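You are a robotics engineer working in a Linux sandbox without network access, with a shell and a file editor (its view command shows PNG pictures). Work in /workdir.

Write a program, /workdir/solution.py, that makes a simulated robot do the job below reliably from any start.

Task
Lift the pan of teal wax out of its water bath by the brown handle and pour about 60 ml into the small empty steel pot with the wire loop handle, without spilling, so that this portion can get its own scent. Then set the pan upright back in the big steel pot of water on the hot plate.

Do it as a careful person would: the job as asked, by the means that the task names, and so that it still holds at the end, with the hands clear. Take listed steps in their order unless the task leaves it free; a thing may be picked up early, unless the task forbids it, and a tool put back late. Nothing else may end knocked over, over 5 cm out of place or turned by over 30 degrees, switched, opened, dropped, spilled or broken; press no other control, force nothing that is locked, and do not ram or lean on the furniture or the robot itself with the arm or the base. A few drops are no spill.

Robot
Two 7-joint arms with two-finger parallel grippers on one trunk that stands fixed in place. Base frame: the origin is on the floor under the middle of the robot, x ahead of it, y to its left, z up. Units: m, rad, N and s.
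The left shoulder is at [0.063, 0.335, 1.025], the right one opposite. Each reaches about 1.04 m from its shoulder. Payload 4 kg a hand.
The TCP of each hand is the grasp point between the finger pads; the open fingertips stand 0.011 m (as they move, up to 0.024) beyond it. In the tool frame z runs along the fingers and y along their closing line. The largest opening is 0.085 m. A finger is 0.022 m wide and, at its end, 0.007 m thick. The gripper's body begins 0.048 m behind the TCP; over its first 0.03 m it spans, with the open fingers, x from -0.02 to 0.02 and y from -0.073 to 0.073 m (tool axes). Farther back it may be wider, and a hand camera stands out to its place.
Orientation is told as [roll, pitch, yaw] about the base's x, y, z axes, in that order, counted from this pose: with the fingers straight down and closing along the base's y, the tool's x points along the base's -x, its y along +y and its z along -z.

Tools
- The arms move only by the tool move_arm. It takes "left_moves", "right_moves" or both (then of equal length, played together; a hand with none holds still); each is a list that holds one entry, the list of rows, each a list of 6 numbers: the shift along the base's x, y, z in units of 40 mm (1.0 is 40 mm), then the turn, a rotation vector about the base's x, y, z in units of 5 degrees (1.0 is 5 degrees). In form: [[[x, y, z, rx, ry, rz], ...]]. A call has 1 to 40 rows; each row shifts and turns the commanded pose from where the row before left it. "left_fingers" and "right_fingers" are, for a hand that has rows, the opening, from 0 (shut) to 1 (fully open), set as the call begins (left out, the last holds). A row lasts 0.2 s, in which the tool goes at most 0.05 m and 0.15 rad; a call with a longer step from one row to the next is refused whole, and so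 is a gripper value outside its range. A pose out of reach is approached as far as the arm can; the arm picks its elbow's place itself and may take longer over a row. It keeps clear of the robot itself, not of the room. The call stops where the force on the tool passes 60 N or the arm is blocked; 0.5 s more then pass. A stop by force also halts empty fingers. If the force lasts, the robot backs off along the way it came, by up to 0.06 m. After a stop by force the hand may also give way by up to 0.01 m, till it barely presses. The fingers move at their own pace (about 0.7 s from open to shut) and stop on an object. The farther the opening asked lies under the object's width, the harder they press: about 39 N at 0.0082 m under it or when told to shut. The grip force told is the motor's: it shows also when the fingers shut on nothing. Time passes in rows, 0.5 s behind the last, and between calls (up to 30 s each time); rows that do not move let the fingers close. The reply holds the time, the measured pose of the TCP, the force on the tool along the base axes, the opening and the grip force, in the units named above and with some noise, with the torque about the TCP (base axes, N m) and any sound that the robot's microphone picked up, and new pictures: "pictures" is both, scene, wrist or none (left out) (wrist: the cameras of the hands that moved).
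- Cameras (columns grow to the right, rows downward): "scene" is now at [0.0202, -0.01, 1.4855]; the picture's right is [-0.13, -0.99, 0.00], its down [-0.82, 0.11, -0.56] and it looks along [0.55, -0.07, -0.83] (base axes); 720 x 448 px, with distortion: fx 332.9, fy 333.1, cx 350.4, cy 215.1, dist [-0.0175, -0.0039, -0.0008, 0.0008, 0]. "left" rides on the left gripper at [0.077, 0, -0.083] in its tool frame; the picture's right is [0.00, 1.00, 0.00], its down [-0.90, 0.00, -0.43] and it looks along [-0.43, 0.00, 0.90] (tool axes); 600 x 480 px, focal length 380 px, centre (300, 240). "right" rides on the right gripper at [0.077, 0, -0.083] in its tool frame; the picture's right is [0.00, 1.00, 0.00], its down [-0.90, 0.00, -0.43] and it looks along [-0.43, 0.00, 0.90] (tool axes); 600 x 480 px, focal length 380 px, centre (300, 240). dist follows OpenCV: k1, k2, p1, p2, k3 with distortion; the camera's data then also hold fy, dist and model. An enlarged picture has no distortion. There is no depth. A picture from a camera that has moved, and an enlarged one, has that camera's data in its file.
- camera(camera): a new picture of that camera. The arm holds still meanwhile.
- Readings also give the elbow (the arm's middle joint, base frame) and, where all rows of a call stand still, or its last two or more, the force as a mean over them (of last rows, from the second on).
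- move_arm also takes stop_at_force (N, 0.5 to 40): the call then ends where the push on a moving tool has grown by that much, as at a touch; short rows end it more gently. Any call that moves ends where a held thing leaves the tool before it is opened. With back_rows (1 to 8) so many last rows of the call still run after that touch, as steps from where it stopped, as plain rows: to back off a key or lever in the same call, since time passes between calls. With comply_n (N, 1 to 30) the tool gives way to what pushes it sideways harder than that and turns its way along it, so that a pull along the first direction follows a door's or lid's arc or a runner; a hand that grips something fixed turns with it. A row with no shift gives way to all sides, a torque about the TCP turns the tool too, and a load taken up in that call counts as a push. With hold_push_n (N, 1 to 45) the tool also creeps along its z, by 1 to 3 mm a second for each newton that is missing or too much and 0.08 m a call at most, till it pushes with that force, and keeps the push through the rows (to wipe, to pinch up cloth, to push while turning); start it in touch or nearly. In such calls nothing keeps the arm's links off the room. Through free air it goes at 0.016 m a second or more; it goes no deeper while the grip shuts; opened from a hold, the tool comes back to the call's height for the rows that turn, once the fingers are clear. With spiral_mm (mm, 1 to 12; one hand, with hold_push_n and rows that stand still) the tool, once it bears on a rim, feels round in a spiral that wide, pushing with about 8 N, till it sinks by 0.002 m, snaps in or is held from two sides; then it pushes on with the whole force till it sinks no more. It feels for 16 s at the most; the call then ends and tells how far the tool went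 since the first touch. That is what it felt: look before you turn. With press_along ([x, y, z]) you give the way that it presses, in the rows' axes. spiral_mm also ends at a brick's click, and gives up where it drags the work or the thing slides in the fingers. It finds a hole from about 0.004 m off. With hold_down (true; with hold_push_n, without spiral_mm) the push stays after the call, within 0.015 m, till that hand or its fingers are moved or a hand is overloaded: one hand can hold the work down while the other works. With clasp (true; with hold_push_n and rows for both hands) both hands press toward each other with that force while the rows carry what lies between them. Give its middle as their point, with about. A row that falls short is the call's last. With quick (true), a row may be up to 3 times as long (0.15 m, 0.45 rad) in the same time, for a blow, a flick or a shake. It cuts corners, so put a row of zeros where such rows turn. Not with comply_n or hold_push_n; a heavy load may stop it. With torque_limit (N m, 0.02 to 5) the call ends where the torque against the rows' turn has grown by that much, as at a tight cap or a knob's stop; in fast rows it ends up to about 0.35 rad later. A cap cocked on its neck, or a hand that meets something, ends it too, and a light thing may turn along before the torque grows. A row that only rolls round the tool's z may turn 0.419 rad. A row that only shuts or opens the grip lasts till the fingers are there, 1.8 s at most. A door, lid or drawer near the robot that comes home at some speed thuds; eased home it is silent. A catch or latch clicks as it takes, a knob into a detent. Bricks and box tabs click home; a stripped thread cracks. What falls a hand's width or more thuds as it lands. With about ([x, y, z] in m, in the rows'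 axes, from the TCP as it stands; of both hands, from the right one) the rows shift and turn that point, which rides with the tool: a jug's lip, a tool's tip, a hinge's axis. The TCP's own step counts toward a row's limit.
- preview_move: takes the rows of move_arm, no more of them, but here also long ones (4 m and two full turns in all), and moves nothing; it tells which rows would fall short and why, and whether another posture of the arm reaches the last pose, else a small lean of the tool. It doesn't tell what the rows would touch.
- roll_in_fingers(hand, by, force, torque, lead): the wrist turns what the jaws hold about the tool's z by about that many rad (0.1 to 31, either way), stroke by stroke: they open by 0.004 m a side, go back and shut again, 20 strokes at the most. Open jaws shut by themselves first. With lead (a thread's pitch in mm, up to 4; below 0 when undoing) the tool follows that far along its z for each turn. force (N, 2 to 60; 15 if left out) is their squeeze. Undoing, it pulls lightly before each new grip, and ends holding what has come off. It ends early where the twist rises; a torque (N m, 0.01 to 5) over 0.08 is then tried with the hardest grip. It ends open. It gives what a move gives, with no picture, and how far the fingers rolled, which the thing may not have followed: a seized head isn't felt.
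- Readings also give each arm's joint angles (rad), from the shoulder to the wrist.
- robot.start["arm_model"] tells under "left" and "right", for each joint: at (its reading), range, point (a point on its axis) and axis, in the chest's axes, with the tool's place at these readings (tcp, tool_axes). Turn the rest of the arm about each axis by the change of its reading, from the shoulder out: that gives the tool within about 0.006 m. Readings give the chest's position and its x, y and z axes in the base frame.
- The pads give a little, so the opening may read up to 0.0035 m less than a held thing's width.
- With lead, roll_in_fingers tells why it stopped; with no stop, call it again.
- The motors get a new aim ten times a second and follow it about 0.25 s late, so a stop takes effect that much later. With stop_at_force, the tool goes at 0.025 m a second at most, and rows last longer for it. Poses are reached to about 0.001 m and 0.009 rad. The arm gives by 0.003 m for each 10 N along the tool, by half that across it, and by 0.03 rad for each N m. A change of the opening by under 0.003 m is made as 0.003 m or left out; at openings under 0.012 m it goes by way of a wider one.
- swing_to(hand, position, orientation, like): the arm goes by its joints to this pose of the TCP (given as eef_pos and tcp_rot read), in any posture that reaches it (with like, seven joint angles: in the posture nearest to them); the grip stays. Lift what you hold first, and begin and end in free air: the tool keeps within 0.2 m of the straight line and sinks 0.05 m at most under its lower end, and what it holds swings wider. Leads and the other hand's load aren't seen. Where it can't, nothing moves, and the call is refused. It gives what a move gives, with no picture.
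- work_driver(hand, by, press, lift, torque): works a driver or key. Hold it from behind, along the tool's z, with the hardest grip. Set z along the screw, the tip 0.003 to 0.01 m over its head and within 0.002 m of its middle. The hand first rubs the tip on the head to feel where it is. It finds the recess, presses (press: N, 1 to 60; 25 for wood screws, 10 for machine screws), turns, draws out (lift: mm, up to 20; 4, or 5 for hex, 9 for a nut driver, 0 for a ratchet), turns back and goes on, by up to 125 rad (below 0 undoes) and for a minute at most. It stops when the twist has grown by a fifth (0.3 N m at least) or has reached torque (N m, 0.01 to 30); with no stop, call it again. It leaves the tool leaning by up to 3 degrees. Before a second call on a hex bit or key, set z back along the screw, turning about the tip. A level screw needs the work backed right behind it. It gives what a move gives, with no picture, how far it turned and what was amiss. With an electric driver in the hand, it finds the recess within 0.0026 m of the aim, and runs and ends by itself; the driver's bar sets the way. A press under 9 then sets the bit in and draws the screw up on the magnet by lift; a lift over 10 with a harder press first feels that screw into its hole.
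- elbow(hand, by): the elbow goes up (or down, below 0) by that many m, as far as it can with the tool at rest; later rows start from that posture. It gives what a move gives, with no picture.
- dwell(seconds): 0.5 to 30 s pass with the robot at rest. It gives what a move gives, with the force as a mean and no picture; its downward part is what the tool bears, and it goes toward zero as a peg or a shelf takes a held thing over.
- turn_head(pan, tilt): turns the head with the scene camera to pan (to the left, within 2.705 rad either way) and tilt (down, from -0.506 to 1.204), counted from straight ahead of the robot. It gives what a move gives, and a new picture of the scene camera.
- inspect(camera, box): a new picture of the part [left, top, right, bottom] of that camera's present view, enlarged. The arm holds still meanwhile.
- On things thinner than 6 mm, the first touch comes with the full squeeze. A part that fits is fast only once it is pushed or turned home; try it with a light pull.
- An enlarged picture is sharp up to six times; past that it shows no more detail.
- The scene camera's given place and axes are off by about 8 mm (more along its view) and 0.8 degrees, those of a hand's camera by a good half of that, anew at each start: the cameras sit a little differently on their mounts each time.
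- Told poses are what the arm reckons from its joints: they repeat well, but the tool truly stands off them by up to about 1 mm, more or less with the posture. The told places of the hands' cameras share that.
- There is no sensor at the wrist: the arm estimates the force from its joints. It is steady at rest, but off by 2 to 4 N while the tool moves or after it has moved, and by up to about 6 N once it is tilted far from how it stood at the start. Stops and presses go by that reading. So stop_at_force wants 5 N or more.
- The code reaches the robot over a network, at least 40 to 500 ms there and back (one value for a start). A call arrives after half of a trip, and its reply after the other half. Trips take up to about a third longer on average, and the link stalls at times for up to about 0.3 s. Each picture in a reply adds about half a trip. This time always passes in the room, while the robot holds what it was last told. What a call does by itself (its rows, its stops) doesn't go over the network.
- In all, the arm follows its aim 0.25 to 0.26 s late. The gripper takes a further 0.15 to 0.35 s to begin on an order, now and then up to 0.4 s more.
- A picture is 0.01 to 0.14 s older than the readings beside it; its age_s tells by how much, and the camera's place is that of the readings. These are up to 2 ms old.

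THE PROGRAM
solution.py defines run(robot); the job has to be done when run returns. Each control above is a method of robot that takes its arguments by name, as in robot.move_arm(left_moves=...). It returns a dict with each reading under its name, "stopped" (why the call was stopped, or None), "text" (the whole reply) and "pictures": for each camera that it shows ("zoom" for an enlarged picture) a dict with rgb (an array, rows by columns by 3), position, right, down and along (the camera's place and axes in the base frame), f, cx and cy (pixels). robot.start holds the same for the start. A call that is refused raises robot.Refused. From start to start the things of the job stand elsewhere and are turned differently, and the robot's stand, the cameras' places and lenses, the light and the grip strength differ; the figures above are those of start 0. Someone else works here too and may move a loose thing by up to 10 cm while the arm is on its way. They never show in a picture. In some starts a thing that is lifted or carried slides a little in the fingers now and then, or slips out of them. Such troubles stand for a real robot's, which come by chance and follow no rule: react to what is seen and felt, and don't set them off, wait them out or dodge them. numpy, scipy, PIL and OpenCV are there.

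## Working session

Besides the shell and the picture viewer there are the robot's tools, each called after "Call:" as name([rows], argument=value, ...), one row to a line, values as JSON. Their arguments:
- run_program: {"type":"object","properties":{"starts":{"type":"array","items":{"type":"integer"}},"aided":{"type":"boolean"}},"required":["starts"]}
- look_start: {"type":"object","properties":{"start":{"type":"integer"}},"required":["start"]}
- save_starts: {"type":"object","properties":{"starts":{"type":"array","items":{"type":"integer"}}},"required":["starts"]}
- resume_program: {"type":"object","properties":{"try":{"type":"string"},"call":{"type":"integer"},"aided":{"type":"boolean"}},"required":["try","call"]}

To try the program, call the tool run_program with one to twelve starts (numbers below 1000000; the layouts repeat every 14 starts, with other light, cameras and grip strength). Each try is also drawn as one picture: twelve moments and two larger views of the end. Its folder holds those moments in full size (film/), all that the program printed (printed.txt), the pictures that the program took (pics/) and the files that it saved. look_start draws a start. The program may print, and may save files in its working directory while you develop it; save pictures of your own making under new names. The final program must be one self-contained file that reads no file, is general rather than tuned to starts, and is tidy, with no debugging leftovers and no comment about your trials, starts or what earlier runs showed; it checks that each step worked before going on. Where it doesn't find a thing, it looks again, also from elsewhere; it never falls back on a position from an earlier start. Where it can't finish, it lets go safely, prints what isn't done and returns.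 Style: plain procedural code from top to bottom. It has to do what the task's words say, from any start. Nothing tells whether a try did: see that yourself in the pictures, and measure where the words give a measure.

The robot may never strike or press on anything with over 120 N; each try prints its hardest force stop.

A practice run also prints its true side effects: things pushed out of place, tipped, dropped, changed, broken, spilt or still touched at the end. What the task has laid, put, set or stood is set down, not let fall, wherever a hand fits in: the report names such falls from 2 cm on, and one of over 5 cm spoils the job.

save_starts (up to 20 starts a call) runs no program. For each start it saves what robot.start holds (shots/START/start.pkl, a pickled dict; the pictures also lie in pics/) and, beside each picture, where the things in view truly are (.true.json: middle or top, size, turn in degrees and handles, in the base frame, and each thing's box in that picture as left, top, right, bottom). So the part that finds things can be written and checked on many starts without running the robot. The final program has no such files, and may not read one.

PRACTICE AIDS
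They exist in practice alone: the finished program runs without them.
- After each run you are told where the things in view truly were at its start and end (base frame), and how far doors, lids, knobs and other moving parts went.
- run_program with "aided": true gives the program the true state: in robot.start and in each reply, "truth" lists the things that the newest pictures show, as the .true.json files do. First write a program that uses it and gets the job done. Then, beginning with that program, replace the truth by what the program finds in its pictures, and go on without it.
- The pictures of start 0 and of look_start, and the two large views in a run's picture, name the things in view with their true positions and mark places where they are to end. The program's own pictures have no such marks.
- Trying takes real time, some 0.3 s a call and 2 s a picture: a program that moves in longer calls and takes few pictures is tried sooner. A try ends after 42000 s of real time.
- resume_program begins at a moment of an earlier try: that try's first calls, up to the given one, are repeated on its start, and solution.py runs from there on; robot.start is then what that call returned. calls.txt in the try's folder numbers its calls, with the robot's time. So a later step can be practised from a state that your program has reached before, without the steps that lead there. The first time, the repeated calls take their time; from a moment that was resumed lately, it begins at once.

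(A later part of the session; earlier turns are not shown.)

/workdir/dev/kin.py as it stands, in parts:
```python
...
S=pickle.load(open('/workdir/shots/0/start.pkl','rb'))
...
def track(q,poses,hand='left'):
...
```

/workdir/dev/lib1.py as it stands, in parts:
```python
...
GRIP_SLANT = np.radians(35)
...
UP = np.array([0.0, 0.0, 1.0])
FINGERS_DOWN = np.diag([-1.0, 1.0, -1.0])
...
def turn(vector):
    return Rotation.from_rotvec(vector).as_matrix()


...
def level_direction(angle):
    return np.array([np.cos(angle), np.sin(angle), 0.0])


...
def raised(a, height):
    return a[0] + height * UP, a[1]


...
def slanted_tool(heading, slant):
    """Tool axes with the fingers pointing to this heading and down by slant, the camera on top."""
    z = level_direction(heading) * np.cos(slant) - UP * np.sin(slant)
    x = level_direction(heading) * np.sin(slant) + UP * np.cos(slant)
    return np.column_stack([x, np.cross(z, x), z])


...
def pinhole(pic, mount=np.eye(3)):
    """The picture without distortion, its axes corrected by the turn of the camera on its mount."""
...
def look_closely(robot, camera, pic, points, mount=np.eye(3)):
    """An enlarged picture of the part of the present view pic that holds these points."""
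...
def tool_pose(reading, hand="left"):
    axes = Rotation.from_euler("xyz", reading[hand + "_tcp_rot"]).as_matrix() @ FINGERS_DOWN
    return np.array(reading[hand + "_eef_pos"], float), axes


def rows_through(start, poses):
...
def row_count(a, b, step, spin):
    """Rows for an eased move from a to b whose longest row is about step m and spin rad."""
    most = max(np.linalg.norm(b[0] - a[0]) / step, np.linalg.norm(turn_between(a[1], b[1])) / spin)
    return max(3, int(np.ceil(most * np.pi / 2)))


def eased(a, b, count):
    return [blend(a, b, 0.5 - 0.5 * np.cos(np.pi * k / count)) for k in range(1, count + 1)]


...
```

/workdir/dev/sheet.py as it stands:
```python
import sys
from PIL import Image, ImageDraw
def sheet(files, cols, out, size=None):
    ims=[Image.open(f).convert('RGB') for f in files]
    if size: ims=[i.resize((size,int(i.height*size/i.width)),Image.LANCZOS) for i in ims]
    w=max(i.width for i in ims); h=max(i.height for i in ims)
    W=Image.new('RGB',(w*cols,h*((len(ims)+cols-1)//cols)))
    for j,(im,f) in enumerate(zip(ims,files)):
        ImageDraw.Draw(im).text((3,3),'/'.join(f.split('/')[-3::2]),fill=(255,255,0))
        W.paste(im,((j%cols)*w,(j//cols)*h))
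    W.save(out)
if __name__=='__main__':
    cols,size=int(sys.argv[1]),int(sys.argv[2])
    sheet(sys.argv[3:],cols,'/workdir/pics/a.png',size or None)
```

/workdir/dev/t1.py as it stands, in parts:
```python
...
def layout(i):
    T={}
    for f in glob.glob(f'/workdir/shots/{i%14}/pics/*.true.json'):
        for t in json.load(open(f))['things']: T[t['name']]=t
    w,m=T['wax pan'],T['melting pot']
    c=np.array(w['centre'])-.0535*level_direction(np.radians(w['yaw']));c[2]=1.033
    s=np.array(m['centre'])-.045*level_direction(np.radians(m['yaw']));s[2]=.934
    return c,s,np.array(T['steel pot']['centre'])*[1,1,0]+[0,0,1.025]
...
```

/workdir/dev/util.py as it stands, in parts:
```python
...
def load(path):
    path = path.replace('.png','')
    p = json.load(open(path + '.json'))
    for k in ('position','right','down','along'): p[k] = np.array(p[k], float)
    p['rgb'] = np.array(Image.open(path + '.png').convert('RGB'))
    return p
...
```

View /workdir/start0/pics/000_scene.png

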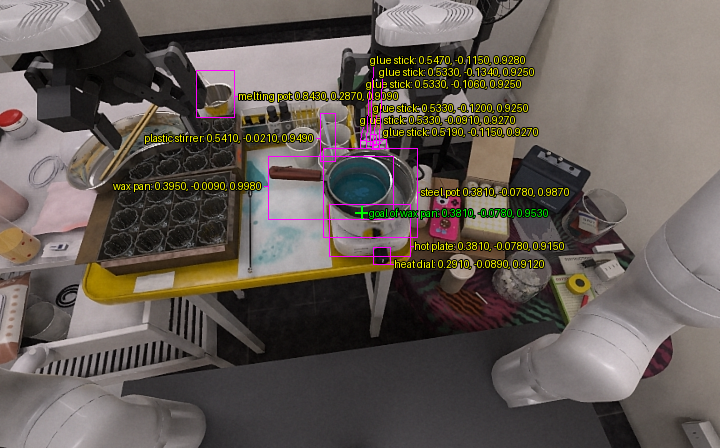

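View /workdir/runs/007_start0/film.png

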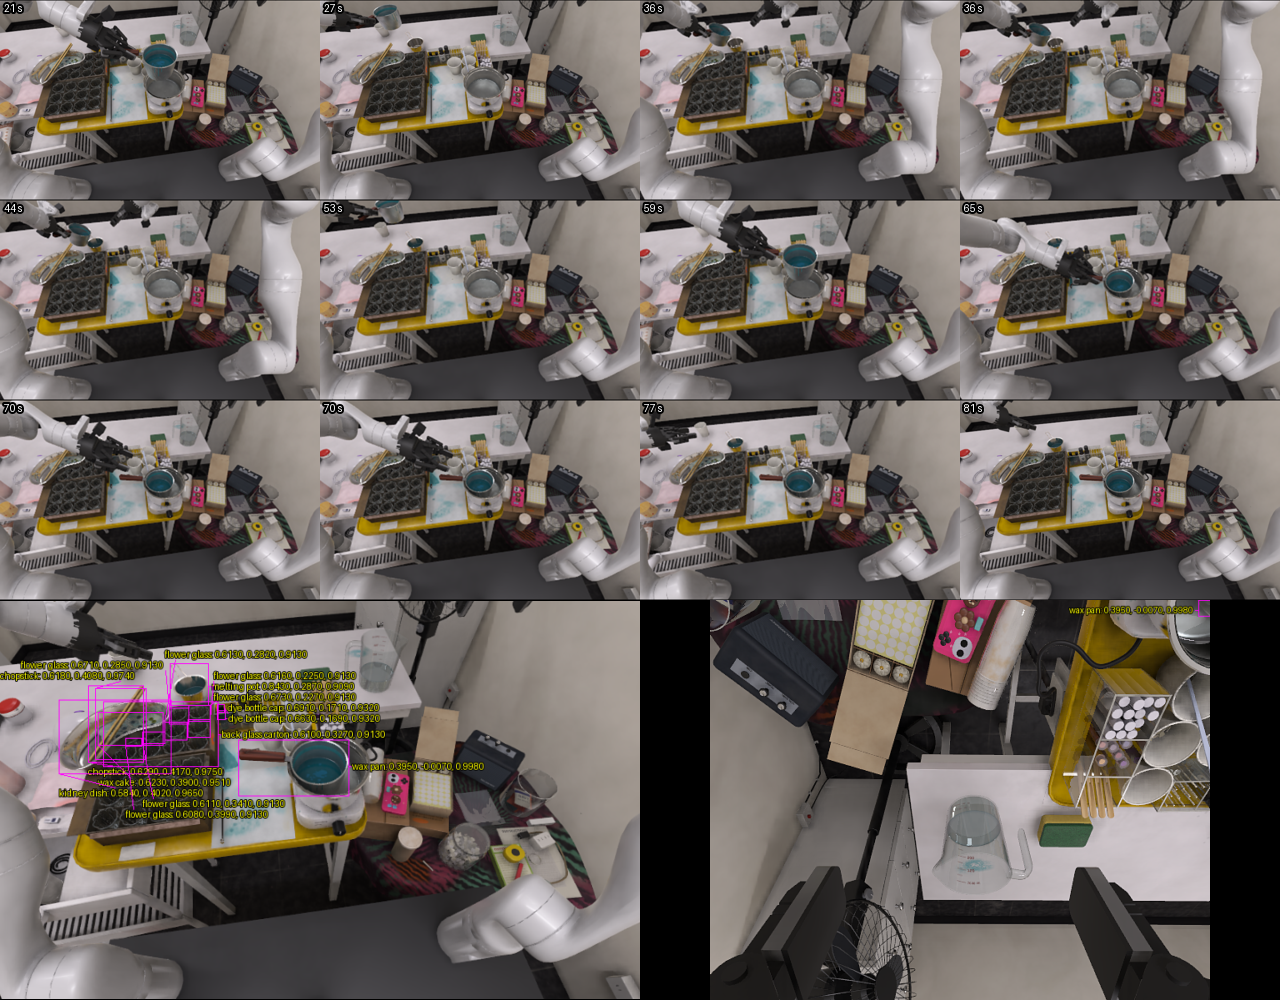

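```bash
cd /workdir/dev; cat > p4.py <<'EOF'
from kin import *
import t1, solution as so
for i in range(14):
    st=pickle.load(open(f'/workdir/shots/{i}/start.pkl','rb'))
    c,s,b=t1.layout(i)
    goal=(np.array([.50,.40,1.25]),so.slanted_tool(np.radians(-40),np.radians(35)))
    o=track(st['left_joint angles'],[goal])[0]
    g2=(np.array([.45,-.33,1.27]),so.turn([0,-.3,0])@so.FINGERS_DOWN)
    o2=track(st['right_joint angles'],[g2],'right')[0]
    pre=(c+.108*so.level_direction(np.radians(76))+.1*UP,so.slanted_tool(np.radians(76-180),np.radians(35)))
    o3=track(o[0],[pre,so.raised(pre,-.1)])
    print(i,np.round(st['left_eef_pos'],2),np.round(st['right_eef_pos'],2),'c',c.round(2),'s',s.round(2),'e',round(o[1],4),round(o2[1],4),'m6',round(o[3],2),round(o3[0][3],2),round(o3[1][3],2),'elb',o[2][3].round(2),o3[1][2][3].round(2), st['chest position'])
print(list(st.keys()))
EOF
python3 p4.py
```

```text
0 [0.33 0.18 1.23] [ 0.36 -0.11  1.19] c [ 0.38 -0.06  1.03] s [0.8  0.26 0.93] e 0.0 0.0964 m6 1.49 1.5 1.4 elb [0.09 0.34 1.44] [0.23 0.28 1.41] [0.0002, -0.0001, 1.0247]
1 [0.4  0.22 1.14] [ 0.34 -0.15  1.21] c [ 0.33 -0.01  1.03] s [0.92 0.06 0.93] e 0.0 0.0965 m6 1.35 1.25 0.97 elb [0.05 0.38 1.44] [0.21 0.5  1.38] [0.0001, -0.0, 1.0249]
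2 [0.34 0.16 1.17] [ 0.35 -0.13  1.17] c [ 0.38 -0.01  1.03] s [0.92 0.22 0.93] e 0.0 0.0968 m6 1.48 1.5 1.44 elb [0.08 0.34 1.44] [0.23 0.31 1.41] [0.0002, 0.0, 1.0249]
3 [0.32 0.2  1.23] [ 0.43 -0.16  1.14] c [ 0.33 -0.01  1.03] s [0.89 0.19 0.93] e 0.0 0.0709 m6 1.5 1.52 1.47 elb [0.09 0.34 1.44] [0.19 0.29 1.42] [0.0001, -0.0002, 1.0247]
4 [0.44 0.15 1.14] [ 0.35 -0.13  1.2 ] c [ 0.38 -0.06  1.03] s [0.9  0.15 0.93] e 0.0 0.0949 m6 1.45 1.36 1.14 elb [0.07 0.35 1.44] [0.24 0.38 1.4 ] [0.0001, -0.0001, 1.0248]
5 [0.35 0.15 1.19] [ 0.34 -0.16  1.18] c [ 0.43 -0.11  1.03] s [0.87 0.29 0.93] e 0.0 0.0968 m6 1.49 1.47 1.34 elb [0.08 0.34 1.44] [0.26 0.27 1.39] [0.0001, 0.0001, 1.0248]
6 [0.36 0.11 1.19] [ 0.4  -0.24  1.17] c [ 0.38 -0.11  1.03] s [0.92 0.12 0.93] e 0.0 0.0 m6 1.49 1.43 1.29 elb [0.08 0.34 1.44] [0.23 0.28 1.41] [0.0, 0.0, 1.0246]
7 [0.44 0.14 1.14] [ 0.4  -0.23  1.17] c [ 0.33 -0.06  1.03] s [ 0.8  -0.01  0.93] e 0.0 0.0 m6 1.45 1.37 1.14 elb [0.08 0.35 1.44] [0.2  0.36 1.42] [-0.0, 0.0001, 1.0248]
8 [0.43 0.15 1.14] [ 0.3  -0.23  1.23] c [ 0.33 -0.11  1.03] s [ 0.9  -0.03  0.93] e 0.0 0.0001 m6 1.44 1.21 0.98 elb [0.07 0.35 1.44] [0.22 0.37 1.41] [0.0001, -0.0, 1.0247]
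9 [0.39 0.24 1.14] [ 0.37 -0.09  1.14] c [ 0.33 -0.06  1.03] s [0.76 0.27 0.93] e 0.0 0.0946 m6 1.43 1.29 1.02 elb [0.07 0.36 1.44] [0.21 0.41 1.41] [0.0002, -0.0, 1.0248]
10 [0.4  0.22 1.14] [ 0.37 -0.06  1.14] c [ 0.38 -0.01  1.03] s [0.8  0.26 0.93] e 0.0 0.0969 m6 1.38 1.28 1.04 elb [0.06 0.37 1.44] [0.24 0.48 1.37] [0.0, 0.0001, 1.0248]
11 [0.33 0.19 1.22] [ 0.36 -0.09  1.14] c [ 0.33 -0.06  1.03] s [0.83 0.21 0.93] e 0.0 0.0949 m6 1.49 1.48 1.33 elb [0.09 0.34 1.44] [0.19 0.29 1.42] [-0.0001, 0.0, 1.025]
12 [0.37 0.28 1.21] [ 0.36 -0.11  1.14] c [ 0.43 -0.01  1.03] s [0.9  0.33 0.93] e 0.0 0.0958 m6 1.48 1.5 1.47 elb [0.08 0.34 1.44] [0.26 0.32 1.39] [-0.0, 0.0, 1.0248]
13 [0.41 0.2  1.14] [ 0.33 -0.18  1.19] c [ 0.33 -0.11  1.03] s [0.82 0.15 0.93] e 0.0 0.0969 m6 1.45 1.24 1.01 elb [0.07 0.35 1.44] [0.21 0.36 1.42] [0.0, 0.0, 1.0249]
['stopped', 'text', 't', 'left_eef_pos', 'left_tcp_rot', 'left_force', 'left_moment', 'left_width', 'left_grip_force', 'left_joint angles', 'left_elbow', 'right_eef_pos', 'right_tcp_rot', 'right_force', 'right_moment', 'right_width', 'right_grip_force', 'right_joint angles', 'right_elbow', 'chest position', 'chest axes', 'head pan, tilt', 'pictures', 'arm_model']
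```

```bash
cd /workdir/dev; cat > p5.py <<'EOF'
from kin import *
import t1, solution as so
print(S['arm_model']['right']['range'])
for tilt,pos in ((-.3,[.45,-.33,1.27]),(0,[.42,-.36,1.25]),(-.3,[.45,-.38,1.27]),(-.5,[.45,-.38,1.27])):
  print(tilt,pos)
  for i in (0,3,6,9,10):
    st=pickle.load(open(f'/workdir/shots/{i}/start.pkl','rb'))
    g2=(np.array(pos),so.turn([0,tilt,0])@so.FINGERS_DOWN)
    o2=track(st['right_joint angles'],[g2],'right')[0]
    print(i,np.round(st['right_joint angles'],2),o2[0].round(2),round(o2[1],4))
EOF
python3 p5.py; grep -n "right" ../runs/007_start0/calls.txt | head; cat base.py
```

```text
[[-3.05433, 3.05433], [-2.19911, 2.19911], [-3.05433, 3.05433], [0.03491, 2.53073], [-3.05433, 3.05433], [-2.04204, 2.04204], [-3.05433, 3.05433]]
-0.3 [0.45, -0.33, 1.27]
0 [ 0.62  0.16 -0.02  1.24  0.    1.74  2.5 ] [ 0.22  0.01  0.23  1.17 -0.01  1.66  3.05] 0.0964
3 [-0.    0.29 -0.63  1.26  0.17  1.64  2.54] [-0.51  0.04 -0.54  1.14  0.03  1.66  3.05] 0.0709
6 [-0.72  0.31 -1.39  1.36  0.3   1.72  2.53] [-1.15  0.24 -1.56  1.13  0.35  1.71  2.87] 0.0
9 [ 0.56  0.18 -0.13  1.35  0.02  1.61  2.46] [ 0.13  0.02  0.14  1.16 -0.    1.66  3.05] 0.0946
10 [ 0.7   0.23 -0.02  1.28  0.    1.63  2.43] [ 0.25  0.01  0.26  1.17 -0.01  1.66  3.05] 0.0969
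0 [0.42, -0.36, 1.25]
0 [ 0.62  0.16 -0.02  1.24  0.    1.74  2.5 ] [-0.53  0.22 -0.64  0.99  0.14  1.97  3.05] 0.0443
3 [-0.    0.29 -0.63  1.26  0.17  1.64  2.54] [-0.59  0.23 -0.75  0.99  0.17  1.97  3.05] 0.0163
6 [-0.72  0.31 -1.39  1.36  0.3   1.72  2.53] [-0.84  0.39 -1.37  0.98  0.43  2.04  2.83] 0.0
9 [ 0.56  0.18 -0.13  1.35  0.02  1.61  2.46] [-0.54  0.22 -0.66  0.99  0.14  1.97  3.05] 0.04
10 [ 0.7   0.23 -0.02  1.28  0.    1.63  2.43] [-0.54  0.22 -0.65  0.99  0.14  1.97  3.05] 0.0418
-0.3 [0.45, -0.38, 1.27]
0 [ 0.62  0.16 -0.02  1.24  0.    1.74  2.5 ] [ 0.01  0.02  0.19  1.15 -0.06  1.67  3.05] 0.2518
3 [-0.    0.29 -0.63  1.26  0.17  1.64  2.54] [-1.27  0.19 -1.42  1.12  0.23  1.68  3.05] 0.0366
6 [-0.72  0.31 -1.39  1.36  0.3   1.72  2.53] [-1.27  0.29 -1.6   1.12  0.37  1.71  2.96] 0.0
9 [ 0.56  0.18 -0.13  1.35  0.02  1.61  2.46] [-0.08  0.03  0.1   1.15 -0.05  1.67  3.05] 0.2488
10 [ 0.7   0.23 -0.02  1.28  0.    1.63  2.43] [ 0.06  0.02  0.24  1.16 -0.06  1.67  3.05] 0.2533
-0.5 [0.45, -0.38, 1.27]
0 [ 0.62  0.16 -0.02  1.24  0.    1.74  2.5 ] [ 0.94 -0.24  0.8   1.39  0.23  1.42  3.05] 0.003
3 [-0.    0.29 -0.63  1.26  0.17  1.64  2.54] [ 0.92 -0.24  0.79  1.39  0.22  1.42  3.05] 0.0124
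6 [-0.72  0.31 -1.39  1.36  0.3   1.72  2.53] [-1.69  0.37 -2.1   1.35  0.49  1.48  2.86] 0.0
9 [ 0.56  0.18 -0.13  1.35  0.02  1.61  2.46] [ 0.93 -0.24  0.8   1.39  0.23  1.42  3.05] 0.0033
10 [ 0.7   0.23 -0.02  1.28  0.    1.63  2.43] [ 0.93 -0.24  0.8   1.39  0.23  1.42  3.05] 0.0033
import numpy as np, cv2, pickle
from scipy.spatial.transform import Rotation as Rot
R0 = np.diag([-1.0, 1.0, -1.0])
UP = np.array([0, 0, 1.0])
CAM_AT = np.array([0.077, 0, -0.083])
CAM_AXES = np.array([[0, 1, 0], [-0.9026, 0, -0.4305], [-0.4305, 0, 0.9026]]).T

def unit(v):
    v = np.asarray(v, float); return v / np.linalg.norm(v)
def rot(v): return Rot.from_rotvec(v).as_matrix()
def rotvec(R): return Rot.from_matrix(R).as_rotvec()
def pose(r, hand):
    return np.array(r[hand + "_eef_pos"], float), Rot.from_euler("xyz", r[hand + "_tcp_rot"]).as_matrix() @ R0
def rpy(R): return Rot.from_matrix(R @ R0).as_euler("xyz")
def view_pose(eye, target, top):
    a = unit(np.asarray(target) - eye)
    d = -unit(np.asarray(top) - a * (a @ top))
    R = np.column_stack([np.cross(d, a), d, a]) @ CAM_AXES.T
    R = Rot.from_matrix(R).as_matrix()
    return np.asarray(eye) - R @ CAM_AT, R
def line_rows(p0, R0_, p1, R1, step=0.04, turn=0.12, nmin=1):
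    dp = p1 - p0; dr = rotvec(R1 @ R0_.T)
    n = int(max(nmin, np.ceil(np.linalg.norm(dp) / step), np.ceil(np.linalg.norm(dr) / turn)))
    return [list(np.r_[dp / n / 0.04, dr / n / np.radians(5)])] * n
def go(robot, r, hand, p, R, step=0.04, turn=0.12, **kw):
    p0, Ra = pose(r, hand)
    rows = line_rows(p0, Ra, np.asarray(p, float), R, step, turn)
    for i in range(0, len(rows), 40):
        r = robot.move_arm(**{hand + "_moves": [rows[i:i + 40]]}, **kw)
        if r["stopped"]: print("STOPPED", r["stopped"]); break
    p1, Rb = pose(r, hand)
    print(hand, "err", np.round(p1 - p, 4), np.round(rotvec(Rb @ R.T), 4), "q", r[hand + "_joint angles"], "F", r[hand+"_force"], r[hand+"_moment"], "w", r[hand+"_width"], "t", r["t"])
    return r
def project(pic, P):
    d = np.asarray(P) - pic["position"]
    z = d @ pic["along"]
    return np.stack([pic["cx"] + pic["f"] * (d @ pic["right"]) / z, pic["cy"] + pic["f"] * (d @ pic["down"]) / z], -1)
def thing(r, name):
    for t in r["truth"] if isinstance(r["truth"], list) else r["truth"]["things"]:
        if t["name"] == name: return t
def Rz(a): return rot([0, 0, a])
def smooth(robot, r, hand, path, n, **kw):
    """path(s), s in 0..1 -> pose; n rows, eased"""
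    p0, Ra = pose(r, hand)
    q0, Q0 = path(0.0)
    dp, dr = p0 - q0, rotvec(Ra @ Q0.T)
    rows = []
    for k in range(1, n + 1):
        s = 0.5 - 0.5 * np.cos(np.pi * k / n)
        p, R = path(s); p = p + dp * (1 - s); R = rot(dr * (1 - s)) @ R
        rows.append(list(np.r_[(p - p0) / 0.04, rotvec(R @ Ra.T) / np.radians(5)])); p0, Ra = p, R
    r = robot.move_arm(**{hand + "_moves": [rows]}, **kw)
    p1, Rb = pose(r, hand)
    print(hand, r["stopped"], "err", np.round(p1 - p0, 4), np.round(rotvec(Rb @ Ra.T), 4), "q", r[hand + "_joint angles"], "F", r[hand+"_force"], r[hand+"_moment"], "w", r[hand+"_width"], r[hand+"_grip_force"], "t", r["t"])
    return r
def zoom(robot, cam, pic, P, rad):
    c = project(pic, P); z = (np.asarray(P) - pic["position"]) @ pic["along"]
    h = pic["f"] * rad / z; H, W = pic["rgb"].shape[:2]
    box = [int(max(0, c[0] - h * W / H)), int(max(0, c[1] - h)), int(min(W, c[0] + h * W / H)), int(min(H, c[1] + h))]
    return robot.inspect(camera=cam, box=box)
```

```bash
cd /workdir/dev; cat > p5.py <<'EOF'
from kin import *
import t1, solution as so
for yaw,tilt,pos in ((-.7,-.3,[.45,-.35,1.26]),(-.7,0,[.42,-.38,1.25])):
  print(tilt,pos)
  for i in range(14):
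    st=pickle.load(open(f'/workdir/shots/{i}/start.pkl','rb'))
    g2=(np.array(pos),so.turn([0,0,yaw])@so.turn([0,tilt,0])@so.FINGERS_DOWN)
    o2=track(st['right_joint angles'],[g2],'right')[0]
    print(i,o2[0].round(2),round(o2[1],4),o2[2][3].round(2))
EOF
python3 p5.py
cp /workdir/dev/lib1.py /workdir/solution.py
cat >> /workdir/solution.py <<'EOF'


def run(robot):
    r = robot.start
    goals = {"left": (np.array([0.50, 0.40, 1.25]), slanted_tool(np.radians(-40), GRIP_SLANT)),
             "right": (np.array([0.45, -0.35, 1.26]), turn([0, 0, -0.7]) @ turn([0, -0.3, 0]) @ FINGERS_DOWN)}
    count = max(row_count(tool_pose(r, h), g, 0.045, 0.14) for h, g in goals.items())
    r = robot.move_arm(**{h + "_moves": [rows_through(tool_pose(r, h), eased(tool_pose(r, h), g, count))] for h, g in goals.items()}, pictures="wrist")
    print(r["stopped"], r["t"], r["left_eef_pos"], r["right_eef_pos"])
    r = robot.turn_head(pan=0.1, tilt=0.75)
    pic = pinhole(r["pictures"]["scene"])
    look_closely(robot, "scene", pic, np.array([[0.68, -0.15, 0.93], [1.02, 0.45, 0.93], [0.68, 0.45, 0.93], [1.02, -0.15, 0.93]]))
EOF
```

```text
-0.3 [0.45, -0.35, 1.26]
0 [0.34 0.06 0.25 1.15 0.2  1.72 2.4 ] 0.0 [ 0.09 -0.33  1.44]
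1 [0.32 0.06 0.23 1.15 0.2  1.72 2.4 ] 0.0 [ 0.09 -0.33  1.44]
2 [0.34 0.06 0.25 1.15 0.2  1.72 2.4 ] 0.0 [ 0.09 -0.33  1.44]
3 [-0.25  0.09 -0.42  1.13  0.27  1.73  2.34] 0.0 [ 0.09 -0.34  1.44]
4 [0.26 0.06 0.16 1.15 0.21 1.72 2.39] 0.0 [ 0.09 -0.33  1.44]
5 [0.33 0.06 0.23 1.15 0.2  1.72 2.4 ] 0.0 [ 0.09 -0.33  1.44]
6 [-0.8   0.19 -1.19  1.12  0.45  1.78  2.2 ] 0.0 [ 0.11 -0.39  1.44]
7 [-0.72  0.16 -1.05  1.12  0.4   1.76  2.24] 0.0 [ 0.1  -0.38  1.44]
8 [1.18 0.09 1.23 1.17 0.09 1.7  2.51] 0.0 [ 0.09 -0.29  1.44]
9 [0.26 0.06 0.16 1.15 0.21 1.72 2.39] 0.0 [ 0.09 -0.33  1.44]
10 [0.38 0.06 0.29 1.15 0.2  1.72 2.4 ] 0.0 [ 0.09 -0.33  1.44]
11 [0.27 0.06 0.17 1.15 0.21 1.72 2.39] 0.0 [ 0.09 -0.33  1.44]
12 [0.3  0.06 0.21 1.15 0.2  1.72 2.4 ] 0.0 [ 0.09 -0.33  1.44]
13 [0.33 0.06 0.23 1.15 0.2  1.72 2.4 ] 0.0 [ 0.09 -0.33  1.44]
0 [0.42, -0.38, 1.25]
0 [ 0.12  0.17  0.36  1.01 -0.07  1.97  2.65] 0.0 [ 0.13 -0.33  1.44]
1 [ 0.12  0.17  0.36  1.01 -0.07  1.97  2.65] 0.0 [ 0.13 -0.33  1.44]
2 [ 0.14  0.17  0.38  1.01 -0.07  1.97  2.65] 0.0 [ 0.13 -0.33  1.44]
3 [-0.41  0.19 -0.37  0.99  0.08  1.97  2.51] 0.0 [ 0.13 -0.37  1.44]
4 [ 0.06  0.17  0.28  1.01 -0.05  1.97  2.63] 0.0 [ 0.13 -0.33  1.44]
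5 [ 0.13  0.17  0.38  1.01 -0.07  1.97  2.65] 0.0 [ 0.13 -0.33  1.44]
6 [-0.84  0.33 -1.17  0.98  0.34  2.01  2.28] 0.0 [ 0.14 -0.43  1.42]
7 [-0.78  0.29 -1.02  0.98  0.27  1.99  2.33] 0.0 [ 0.14 -0.42  1.43]
8 [ 0.72  0.31  1.39  1.03 -0.34  2.03  2.95] 0.0 [ 0.17 -0.25  1.42]
9 [ 0.05  0.17  0.26  1.01 -0.05  1.96  2.63] 0.0 [ 0.13 -0.33  1.44]
10 [ 0.14  0.17  0.39  1.01 -0.07  1.97  2.66] 0.0 [ 0.13 -0.33  1.44]
11 [ 0.06  0.17  0.28  1.01 -0.05  1.97  2.63] 0.0 [ 0.13 -0.33  1.44]
12 [ 0.09  0.17  0.32  1.01 -0.06  1.97  2.64] 0.0 [ 0.13 -0.33  1.44]
13 [ 0.14  0.17  0.38  1.01 -0.07  1.97  2.65] 0.0 [ 0.13 -0.33  1.44]
```

Call:
run_program(starts=[14,15,16,17,18,19,20], aided=true)

```text
start 14: the program ran to its end; ended at 8 s after 3 calls; force stops 0; side effects: none; picture: runs/008_start14/film.png
truly, at the start (base frame, m): wax pan middle [0.395, -0.009, 0.998], turned 76.0 degrees; melting pot middle [0.843, 0.287, 0.909], turned 30.0 degrees; flower glass middle [0.429, 0.229, 0.913], turned -52.0 degrees; flower glass middle [0.372, 0.228, 0.913], turned -88.0 degrees; flower glass middle [0.428, 0.287, 0.913], turned -46.0 degrees; flower glass middle [0.371, 0.287, 0.913], turned -73.0 degrees; steel pot middle [0.381, -0.078, 0.987], turned -90.0 degrees; flower glass middle [0.486, 0.23, 0.913], turned -87.0 degrees; flower glass middle [0.485, 0.288, 0.913], turned -78.0 degrees; front glass carton middle [0.422, 0.332, 0.912], turned -89.0 degrees; stirring spoon middle [0.41, 0.17, 0.887], turned 2.0 degrees; flower glass middle [0.427, 0.345, 0.913], turned -79.0 degrees; flower glass middle [0.37, 0.345, 0.913], turned -77.0 degrees; flower glass middle [0.484, 0.346, 0.913], turned -87.0 degrees; flower glass middle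 [0.559, 0.222, 0.913], turned -90.0 degrees; flower glass middle [0.556, 0.28, 0.913], turned -89.0 degrees
truly, at the end (base frame, m): wax pan middle [0.395, -0.009, 0.998], turned 76.0 degrees; melting pot middle [0.843, 0.287, 0.909], turned 30.0 degrees; chopstick middle [0.618, 0.408, 0.974], turned -28.0 degrees; chopstick middle [0.629, 0.417, 0.975], turned -30.0 degrees; kidney dish middle [0.584, 0.402, 0.965], turned -90.0 degrees; used wick tab middle [0.589, 0.434, 0.958], turned -90.0 degrees; used wick tab middle [0.597, 0.418, 0.958], turned -90.0 degrees; used wick tab middle [0.606, 0.401, 0.958], turned -90.0 degrees; used wick tab middle [0.613, 0.383, 0.958], turned -90.0 degrees; cut wick end middle [0.609, 0.434, 0.957], turned 85.0 degrees; cut wick end middle [0.614, 0.392, 0.957], turned -5.0 degrees; used wick tab middle [0.623, 0.407, 0.958], turned -90.0 degrees; used wick tab middle [0.622, 0.367, 0.958], turned -90.0 degrees; cut wick end middle [0.622, 0.437, 0.957], turned 4.0 degrees; cut wick end middle [0.62, 0.447, 0.957], turned -59.0 degrees; used wick tab middle [0.62, 0.351, 0.958], turned -90.0 degrees
None 6.4 [0.4999, 0.4001, 1.2488] [0.4501, -0.3499, 1.2601]

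start 15: the program ran to its end; ended at 8 s after 3 calls; force stops 0; side effects: none; picture: runs/008_start15/film.png
truly, at the start (base frame, m): wax pan middle [0.345, 0.041, 0.998], turned 76.0 degrees; melting pot middle [0.919, 0.019, 0.909], turned -87.0 degrees; steel pot middle [0.331, -0.028, 0.987], turned -90.0 degrees; glitter tube cap middle [0.536, -0.081, 0.951], turned -90.0 degrees; glue stick middle [0.483, -0.084, 0.925], turned -17.0 degrees; glue stick middle [0.469, -0.079, 0.923], turned -42.0 degrees; flower glass middle [0.436, 0.28, 0.913], turned -87.0 degrees; glue stick middle [0.469, -0.065, 0.927], turned -23.0 degrees; glue stick middle [0.497, -0.079, 0.927], turned -69.0 degrees; flower glass middle [0.379, 0.279, 0.913], turned -52.0 degrees; glue stick middle [0.483, -0.07, 0.925], turned -9.0 degrees; glitter tube cap middle [0.54, -0.065, 0.951], turned -90.0 degrees; glue stick middle [0.511, -0.084, 0.926], turned -45.0 degrees; plastic stirrer middle [0.491, 0.029, 0.949], turned 13.0 degrees; glue stick middle [0.497, -0.065, 0.928], turned -83.0 degrees; glitter tube cap middle [0.534, -0.049, 0.951], turned -90.0 degrees
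truly, at the end (base frame, m): wax pan middle [0.345, 0.041, 0.998], turned 76.0 degrees; melting pot middle [0.919, 0.019, 0.909], turned -87.0 degrees; water bath top [0.331, -0.028, 0.953], turned -90.0 degrees; chopstick middle [0.568, 0.458, 0.974], turned -28.0 degrees; chopstick middle [0.579, 0.467, 0.975], turned -30.0 degrees; kidney dish middle [0.534, 0.452, 0.965], turned -90.0 degrees; used wick tab middle [0.57, 0.401, 0.958], turned -90.0 degrees; used wick tab middle [0.563, 0.433, 0.958], turned -90.0 degrees; used wick tab middle [0.572, 0.417, 0.958], turned -90.0 degrees; used wick tab middle [0.556, 0.451, 0.958], turned -90.0 degrees; used wick tab middle [0.574, 0.387, 0.958], turned -90.0 degrees; cut wick end middle [0.564, 0.442, 0.957], turned -5.0 degrees; used wick tab middle [0.547, 0.468, 0.958], turned -90.0 degrees; cut wick end middle [0.58, 0.425, 0.957], turned -77.0 degrees; cut wick end middle [0.584, 0.401, 0.956], turned -52.0 degrees; cut wick end middle [0.542, 0.475, 0.957], turned 34.0 degrees
None 6.5 [0.4998, 0.3999, 1.2505] [0.4503, -0.3498, 1.2601]

start 16: the program ran to its end; ended at 9 s after 3 calls; force stops 0; side effects: none; picture: runs/008_start16/film.png
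truly, at the start (base frame, m): wax pan middle [0.395, 0.041, 0.998], turned 76.0 degrees; melting pot middle [0.913, 0.264, 0.909], turned 98.0 degrees; steel pot middle [0.381, -0.028, 0.987], turned -90.0 degrees; hot plate middle [0.381, -0.028, 0.915], turned -90.0 degrees; flower glass middle [0.372, 0.278, 0.913], turned -88.0 degrees; heat dial middle [0.291, -0.039, 0.912], turned to 0.0 degrees (shut 0.0, open 210.0); flower glass middle [0.429, 0.279, 0.913], turned -52.0 degrees; stirring spoon middle [0.41, 0.22, 0.887], turned 2.0 degrees; glue stick middle [0.519, -0.065, 0.927], turned -23.0 degrees; flower glass middle [0.371, 0.337, 0.913], turned -73.0 degrees; glue stick middle [0.519, -0.079, 0.923], turned -42.0 degrees; glue stick middle [0.533, -0.084, 0.925], turned -17.0 degrees; glue stick middle [0.519, -0.051, 0.924], turned -3.0 degrees; paper towel middle [0.399, 0.148, 0.881], its own corners [[0.296, 0.242, 0.88], [0.295, 0.057, 0.88], [0.502, 0.055, 0.881], [0.503, 0.24, 0.881]], 100% lying open; glue stick middle [0.533, -0.07, 0.925], turned -9.0 degrees; glue stick middle [0.519, -0.036, 0.924], turned -57.0 degrees
truly, at the end (base frame, m): wax pan middle [0.395, 0.041, 0.998], turned 76.0 degrees; melting pot middle [0.913, 0.264, 0.909], turned 98.0 degrees; chopstick middle [0.618, 0.458, 0.974], turned -28.0 degrees; chopstick middle [0.629, 0.467, 0.975], turned -30.0 degrees; kidney dish middle [0.584, 0.452, 0.965], turned -90.0 degrees; used wick tab middle [0.597, 0.468, 0.958], turned -90.0 degrees; used wick tab middle [0.613, 0.433, 0.958], turned -90.0 degrees; used wick tab middle [0.606, 0.451, 0.958], turned -90.0 degrees; used wick tab middle [0.589, 0.484, 0.958], turned -90.0 degrees; used wick tab middle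 [0.62, 0.401, 0.958], turned -90.0 degrees; cut wick end middle [0.614, 0.442, 0.957], turned -5.0 degrees; used wick tab middle [0.622, 0.417, 0.958], turned -90.0 degrees; used wick tab middle [0.624, 0.387, 0.958], turned -90.0 degrees; cut wick end middle [0.63, 0.425, 0.957], turned -77.0 degrees; cut wick end middle [0.634, 0.401, 0.956], turned -52.0 degrees; used wick tab middle [0.623, 0.457, 0.958], turned -90.0 degrees
truly, parts that move: heat dial turns from 0 (shut) to 210 (open) degrees: 0 at the start, 0 to 0 on the way, 0 at the end
None 6.5 [0.4998, 0.4001, 1.2505] [0.4502, -0.3494, 1.2599]

start 17: the program ran to its end; ended at 9 s after 3 calls; force stops 0; side effects: none; picture: runs/008_start17/film.png
truly, at the start (base frame, m): wax pan middle [0.345, 0.042, 0.998], turned 76.0 degrees; melting pot middle [0.893, 0.148, 0.909], turned -81.0 degrees; steel pot middle [0.331, -0.028, 0.987], turned -90.0 degrees; flower glass middle [0.436, 0.28, 0.913], turned -87.0 degrees; flower glass middle [0.379, 0.279, 0.913], turned -52.0 degrees; flower glass middle [0.322, 0.278, 0.913], turned -88.0 degrees; flower glass middle [0.509, 0.272, 0.913], turned -90.0 degrees; flower glass middle [0.435, 0.338, 0.913], turned -78.0 degrees; stirring spoon middle [0.36, 0.22, 0.887], turned 2.0 degrees; flower glass middle [0.378, 0.337, 0.913], turned -46.0 degrees; plastic stirrer middle [0.491, 0.029, 0.949], turned 13.0 degrees; paper towel middle [0.349, 0.148, 0.881], its own corners [[0.246, 0.242, 0.88], [0.245, 0.057, 0.88], [0.452, 0.055, 0.881], [0.453, 0.241, 0.881]], 100% lying open; hot plate middle [0.331, -0.028, 0.915], turned -90.0 degrees; flower glass middle [0.506, 0.33, 0.913], turned -89.0 degrees; glue stick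 middle [0.469, -0.065, 0.927], turned -23.0 degrees; paper towel middle [0.491, 0.144, 0.88], its own corners [[0.39, 0.232, 0.88], [0.395, 0.051, 0.88], [0.593, 0.056, 0.88], [0.588, 0.237, 0.88]], 100% lying open
truly, at the end (base frame, m): wax pan middle [0.345, 0.042, 0.998], turned 76.0 degrees; melting pot middle [0.893, 0.148, 0.909], turned -81.0 degrees; chopstick middle [0.568, 0.458, 0.974], turned -28.0 degrees; chopstick middle [0.578, 0.467, 0.975], turned -30.0 degrees; kidney dish middle [0.534, 0.452, 0.965], turned -90.0 degrees; used wick tab middle [0.57, 0.401, 0.958], turned -90.0 degrees; used wick tab middle [0.563, 0.433, 0.958], turned -90.0 degrees; used wick tab middle [0.572, 0.417, 0.958], turned -90.0 degrees; used wick tab middle [0.556, 0.452, 0.958], turned -90.0 degrees; used wick tab middle [0.574, 0.387, 0.958], turned -90.0 degrees; cut wick end middle [0.564, 0.442, 0.957], turned -5.0 degrees; used wick tab middle [0.547, 0.468, 0.958], turned -90.0 degrees; cut wick end middle [0.58, 0.425, 0.957], turned -76.0 degrees; cut wick end middle [0.584, 0.401, 0.956], turned -52.0 degrees; cut wick end middle [0.542, 0.475, 0.957], turned 34.0 degrees; used wick tab middle [0.587, 0.385, 0.958], turned -90.0 degrees
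None 6.6 [0.5002, 0.4005, 1.2491] [0.4494, -0.3508, 1.2602]

start 18: the program ran to its end; ended at 9 s after 3 calls; force stops 0; side effects: none; picture: runs/008_start18/film.png
truly, at the start (base frame, m): wax pan middle [0.395, -0.009, 0.998], turned 76.0 degrees; melting pot middle [0.947, 0.156, 0.909], turned 6.0 degrees; steel pot middle [0.381, -0.078, 0.987], turned -90.0 degrees; hot plate middle [0.381, -0.078, 0.915], turned -90.0 degrees; heat dial middle [0.291, -0.089, 0.912], turned to 0.0 degrees (shut 0.0, open 210.0); glue stick middle [0.519, -0.115, 0.927], turned -23.0 degrees; glue stick middle [0.519, -0.101, 0.924], turned -3.0 degrees; glue stick middle [0.519, -0.086, 0.924], turned -57.0 degrees; glue stick middle [0.519, -0.129, 0.923], turned -42.0 degrees; glue stick middle [0.533, -0.091, 0.927], turned -56.0 degrees; glue stick middle [0.533, -0.12, 0.925], turned -9.0 degrees; glue stick middle [0.533, -0.106, 0.925], turned -51.0 degrees; glue stick middle [0.533, -0.134, 0.925], turned -17.0 degrees; plastic stirrer middle [0.541, -0.021, 0.949], turned 13.0 degrees; glue stick middle [0.547, -0.115, 0.928], turned -83.0 degrees; glue stick middle [0.547, -0.129, 0.927], turned -69.0 degrees
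truly, at the end (base frame, m): wax pan middle [0.395, -0.009, 0.998], turned 76.0 degrees; melting pot middle [0.947, 0.156, 0.909], turned 6.0 degrees; chopstick middle [0.618, 0.408, 0.974], turned -28.0 degrees; chopstick middle [0.629, 0.417, 0.975], turned -30.0 degrees; kidney dish middle [0.584, 0.402, 0.965], turned -90.0 degrees; used wick tab middle [0.589, 0.434, 0.958], turned -90.0 degrees; used wick tab middle [0.597, 0.418, 0.958], turned -90.0 degrees; used wick tab middle [0.606, 0.401, 0.958], turned -90.0 degrees; used wick tab middle [0.613, 0.383, 0.958], turned -90.0 degrees; cut wick end middle [0.609, 0.434, 0.957], turned 85.0 degrees; cut wick end middle [0.614, 0.392, 0.957], turned -5.0 degrees; cut wick end middle [0.615, 0.416, 0.957], turned 78.0 degrees; used wick tab middle [0.623, 0.407, 0.958], turned -90.0 degrees; used wick tab middle [0.622, 0.367, 0.958], turned -90.0 degrees; cut wick end middle [0.622, 0.437, 0.957], turned 4.0 degrees; cut wick end middle [0.62, 0.447, 0.957], turned -59.0 degrees
truly, parts that move: heat dial turns from 0 (shut) to 210 (open) degrees: 0 at the start, 0 to 0 on the way, 0 at the end
None 6.5 [0.5004, 0.4006, 1.2496] [0.4508, -0.3498, 1.2602]

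start 19: the program ran to its end; ended at 9 s after 3 calls; force stops 0; side effects: none; picture: runs/008_start19/film.png
truly, at the start (base frame, m): wax pan middle [0.445, -0.059, 0.998], turned 76.0 degrees; melting pot middle [0.885, 0.246, 0.909], turned -65.0 degrees; water bath top [0.431, -0.128, 0.953], turned -90.0 degrees; flower glass middle [0.422, 0.178, 0.913], turned -88.0 degrees; flower glass middle [0.479, 0.179, 0.913], turned -52.0 degrees; flower glass middle [0.421, 0.237, 0.913], turned -73.0 degrees; steel pot middle [0.431, -0.128, 0.987], turned -90.0 degrees; flower glass middle [0.478, 0.237, 0.913], turned -46.0 degrees; flower glass middle [0.536, 0.18, 0.913], turned -87.0 degrees; flower glass middle [0.42, 0.295, 0.913], turned -77.0 degrees; stirring spoon middle [0.46, 0.12, 0.887], turned 2.0 degrees; front glass carton middle [0.472, 0.282, 0.912], turned -89.0 degrees; flower glass middle [0.535, 0.238, 0.913], turned -78.0 degrees; flower glass middle [0.477, 0.295, 0.913], turned -79.0 degrees; flower glass middle [0.534, 0.296, 0.913], turned -87.0 degrees; paper towel middle [0.449, 0.048, 0.881], its own corners [[0.346, 0.142, 0.88], [0.345, -0.044, 0.88], [0.552, -0.045, 0.881], [0.553, 0.14, 0.881]], 100% lying open
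truly, at the end (base frame, m): wax pan middle [0.445, -0.059, 0.998], turned 76.0 degrees; melting pot middle [0.885, 0.246, 0.909], turned -65.0 degrees; oil bottle cap middle [0.47, 0.596, 1.036], turned -90.0 degrees; used wick tab middle [0.639, 0.383, 0.958], turned -90.0 degrees; kidney dish middle [0.634, 0.352, 0.965], turned -90.0 degrees; chopstick middle [0.668, 0.358, 0.974], turned -28.0 degrees; cut wick end middle [0.642, 0.375, 0.957], turned 34.0 degrees; used wick tab middle [0.647, 0.368, 0.958], turned -90.0 degrees; chopstick middle [0.679, 0.367, 0.975], turned -30.0 degrees; cut wick end middle [0.659, 0.384, 0.957], turned 85.0 degrees; used wick tab middle [0.656, 0.351, 0.958], turned -90.0 degrees; cut wick end middle [0.665, 0.366, 0.957], turned 78.0 degrees; cut wick end middle [0.67, 0.397, 0.957], turned -59.0 degrees; cut wick end middle [0.664, 0.342, 0.957], turned -5.0 degrees; used wick tab middle [0.663, 0.333, 0.958], turned -90.0 degrees; flower glass middle [0.476, 0.354, 0.913], turned -45.0 degrees
None 6.5 [0.4994, 0.4005, 1.2496] [0.4498, -0.3495, 1.2603]

start 20: the program ran to its end; ended at 10 s after 3 calls; force stops 0; side effects: none; picture: runs/008_start20/film.png
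truly, at the start (base frame, m): wax pan middle [0.395, -0.059, 0.998], turned 76.0 degrees; melting pot middle [0.888, 0.082, 0.909], turned -131.0 degrees; water bath top [0.381, -0.128, 0.953], turned -90.0 degrees; steel pot middle [0.381, -0.128, 0.987], turned -90.0 degrees; flower glass middle [0.429, 0.179, 0.913], turned -52.0 degrees; hot plate middle [0.381, -0.128, 0.915], turned -90.0 degrees; glue stick middle [0.519, -0.165, 0.927], turned -23.0 degrees; flower glass middle [0.486, 0.18, 0.913], turned -87.0 degrees; flower glass middle [0.372, 0.178, 0.913], turned -88.0 degrees; glue stick middle [0.519, -0.179, 0.923], turned -42.0 degrees; glue stick middle [0.519, -0.151, 0.924], turned -3.0 degrees; flower glass middle [0.428, 0.237, 0.913], turned -46.0 degrees; glue stick middle [0.533, -0.184, 0.925], turned -17.0 degrees; glue stick middle [0.519, -0.136, 0.924], turned -57.0 degrees; glue stick middle [0.533, -0.17, 0.925], turned -9.0 degrees; glue stick middle [0.533, -0.141, 0.927], turned -56.0 degrees
truly, at the end (base frame, m): wax pan middle [0.395, -0.059, 0.998], turned 76.0 degrees; melting pot middle [0.888, 0.082, 0.909], turned -131.0 degrees; water bath top [0.381, -0.128, 0.953], turned -90.0 degrees; oil bottle cap middle [0.42, 0.596, 1.036], turned -90.0 degrees; chopstick middle [0.618, 0.358, 0.974], turned -28.0 degrees; chopstick middle [0.629, 0.367, 0.975], turned -30.0 degrees; kidney dish middle [0.584, 0.352, 0.965], turned -90.0 degrees; used wick tab middle [0.589, 0.384, 0.958], turned -90.0 degrees; cut wick end middle [0.592, 0.375, 0.957], turned 34.0 degrees; used wick tab middle [0.597, 0.368, 0.958], turned -90.0 degrees; cut wick end middle [0.609, 0.384, 0.957], turned 85.0 degrees; used wick tab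 middle [0.606, 0.351, 0.958], turned -90.0 degrees; cut wick end middle [0.615, 0.366, 0.957], turned 78.0 degrees; cut wick end middle [0.62, 0.397, 0.957], turned -59.0 degrees; cut wick end middle [0.622, 0.387, 0.957], turned 4.0 degrees; cut wick end middle [0.614, 0.342, 0.957], turned -5.0 degrees
None 6.6 [0.4997, 0.4009, 1.2494] [0.4505, -0.3499, 1.2597]
```

```bash
cd /workdir/dev; ls ../runs/008_start15/pics; python3 sheet.py 3 600 ../runs/008_start15/pics/00[1-9]*_{left,scene,zoom}.png ../runs/008_start19/pics/00[1-9]*_{left,scene,zoom}.png  ../runs/008_start20/pics/00[1-9]*_{left,scene,zoom}.png
```

```text
000_left.json
000_left.png
000_right.json
000_right.png
000_scene.json
000_scene.png
001_left.json
001_left.png
001_right.json
001_right.png
003_scene.json
003_scene.png
004_zoom.json
004_zoom.png
```

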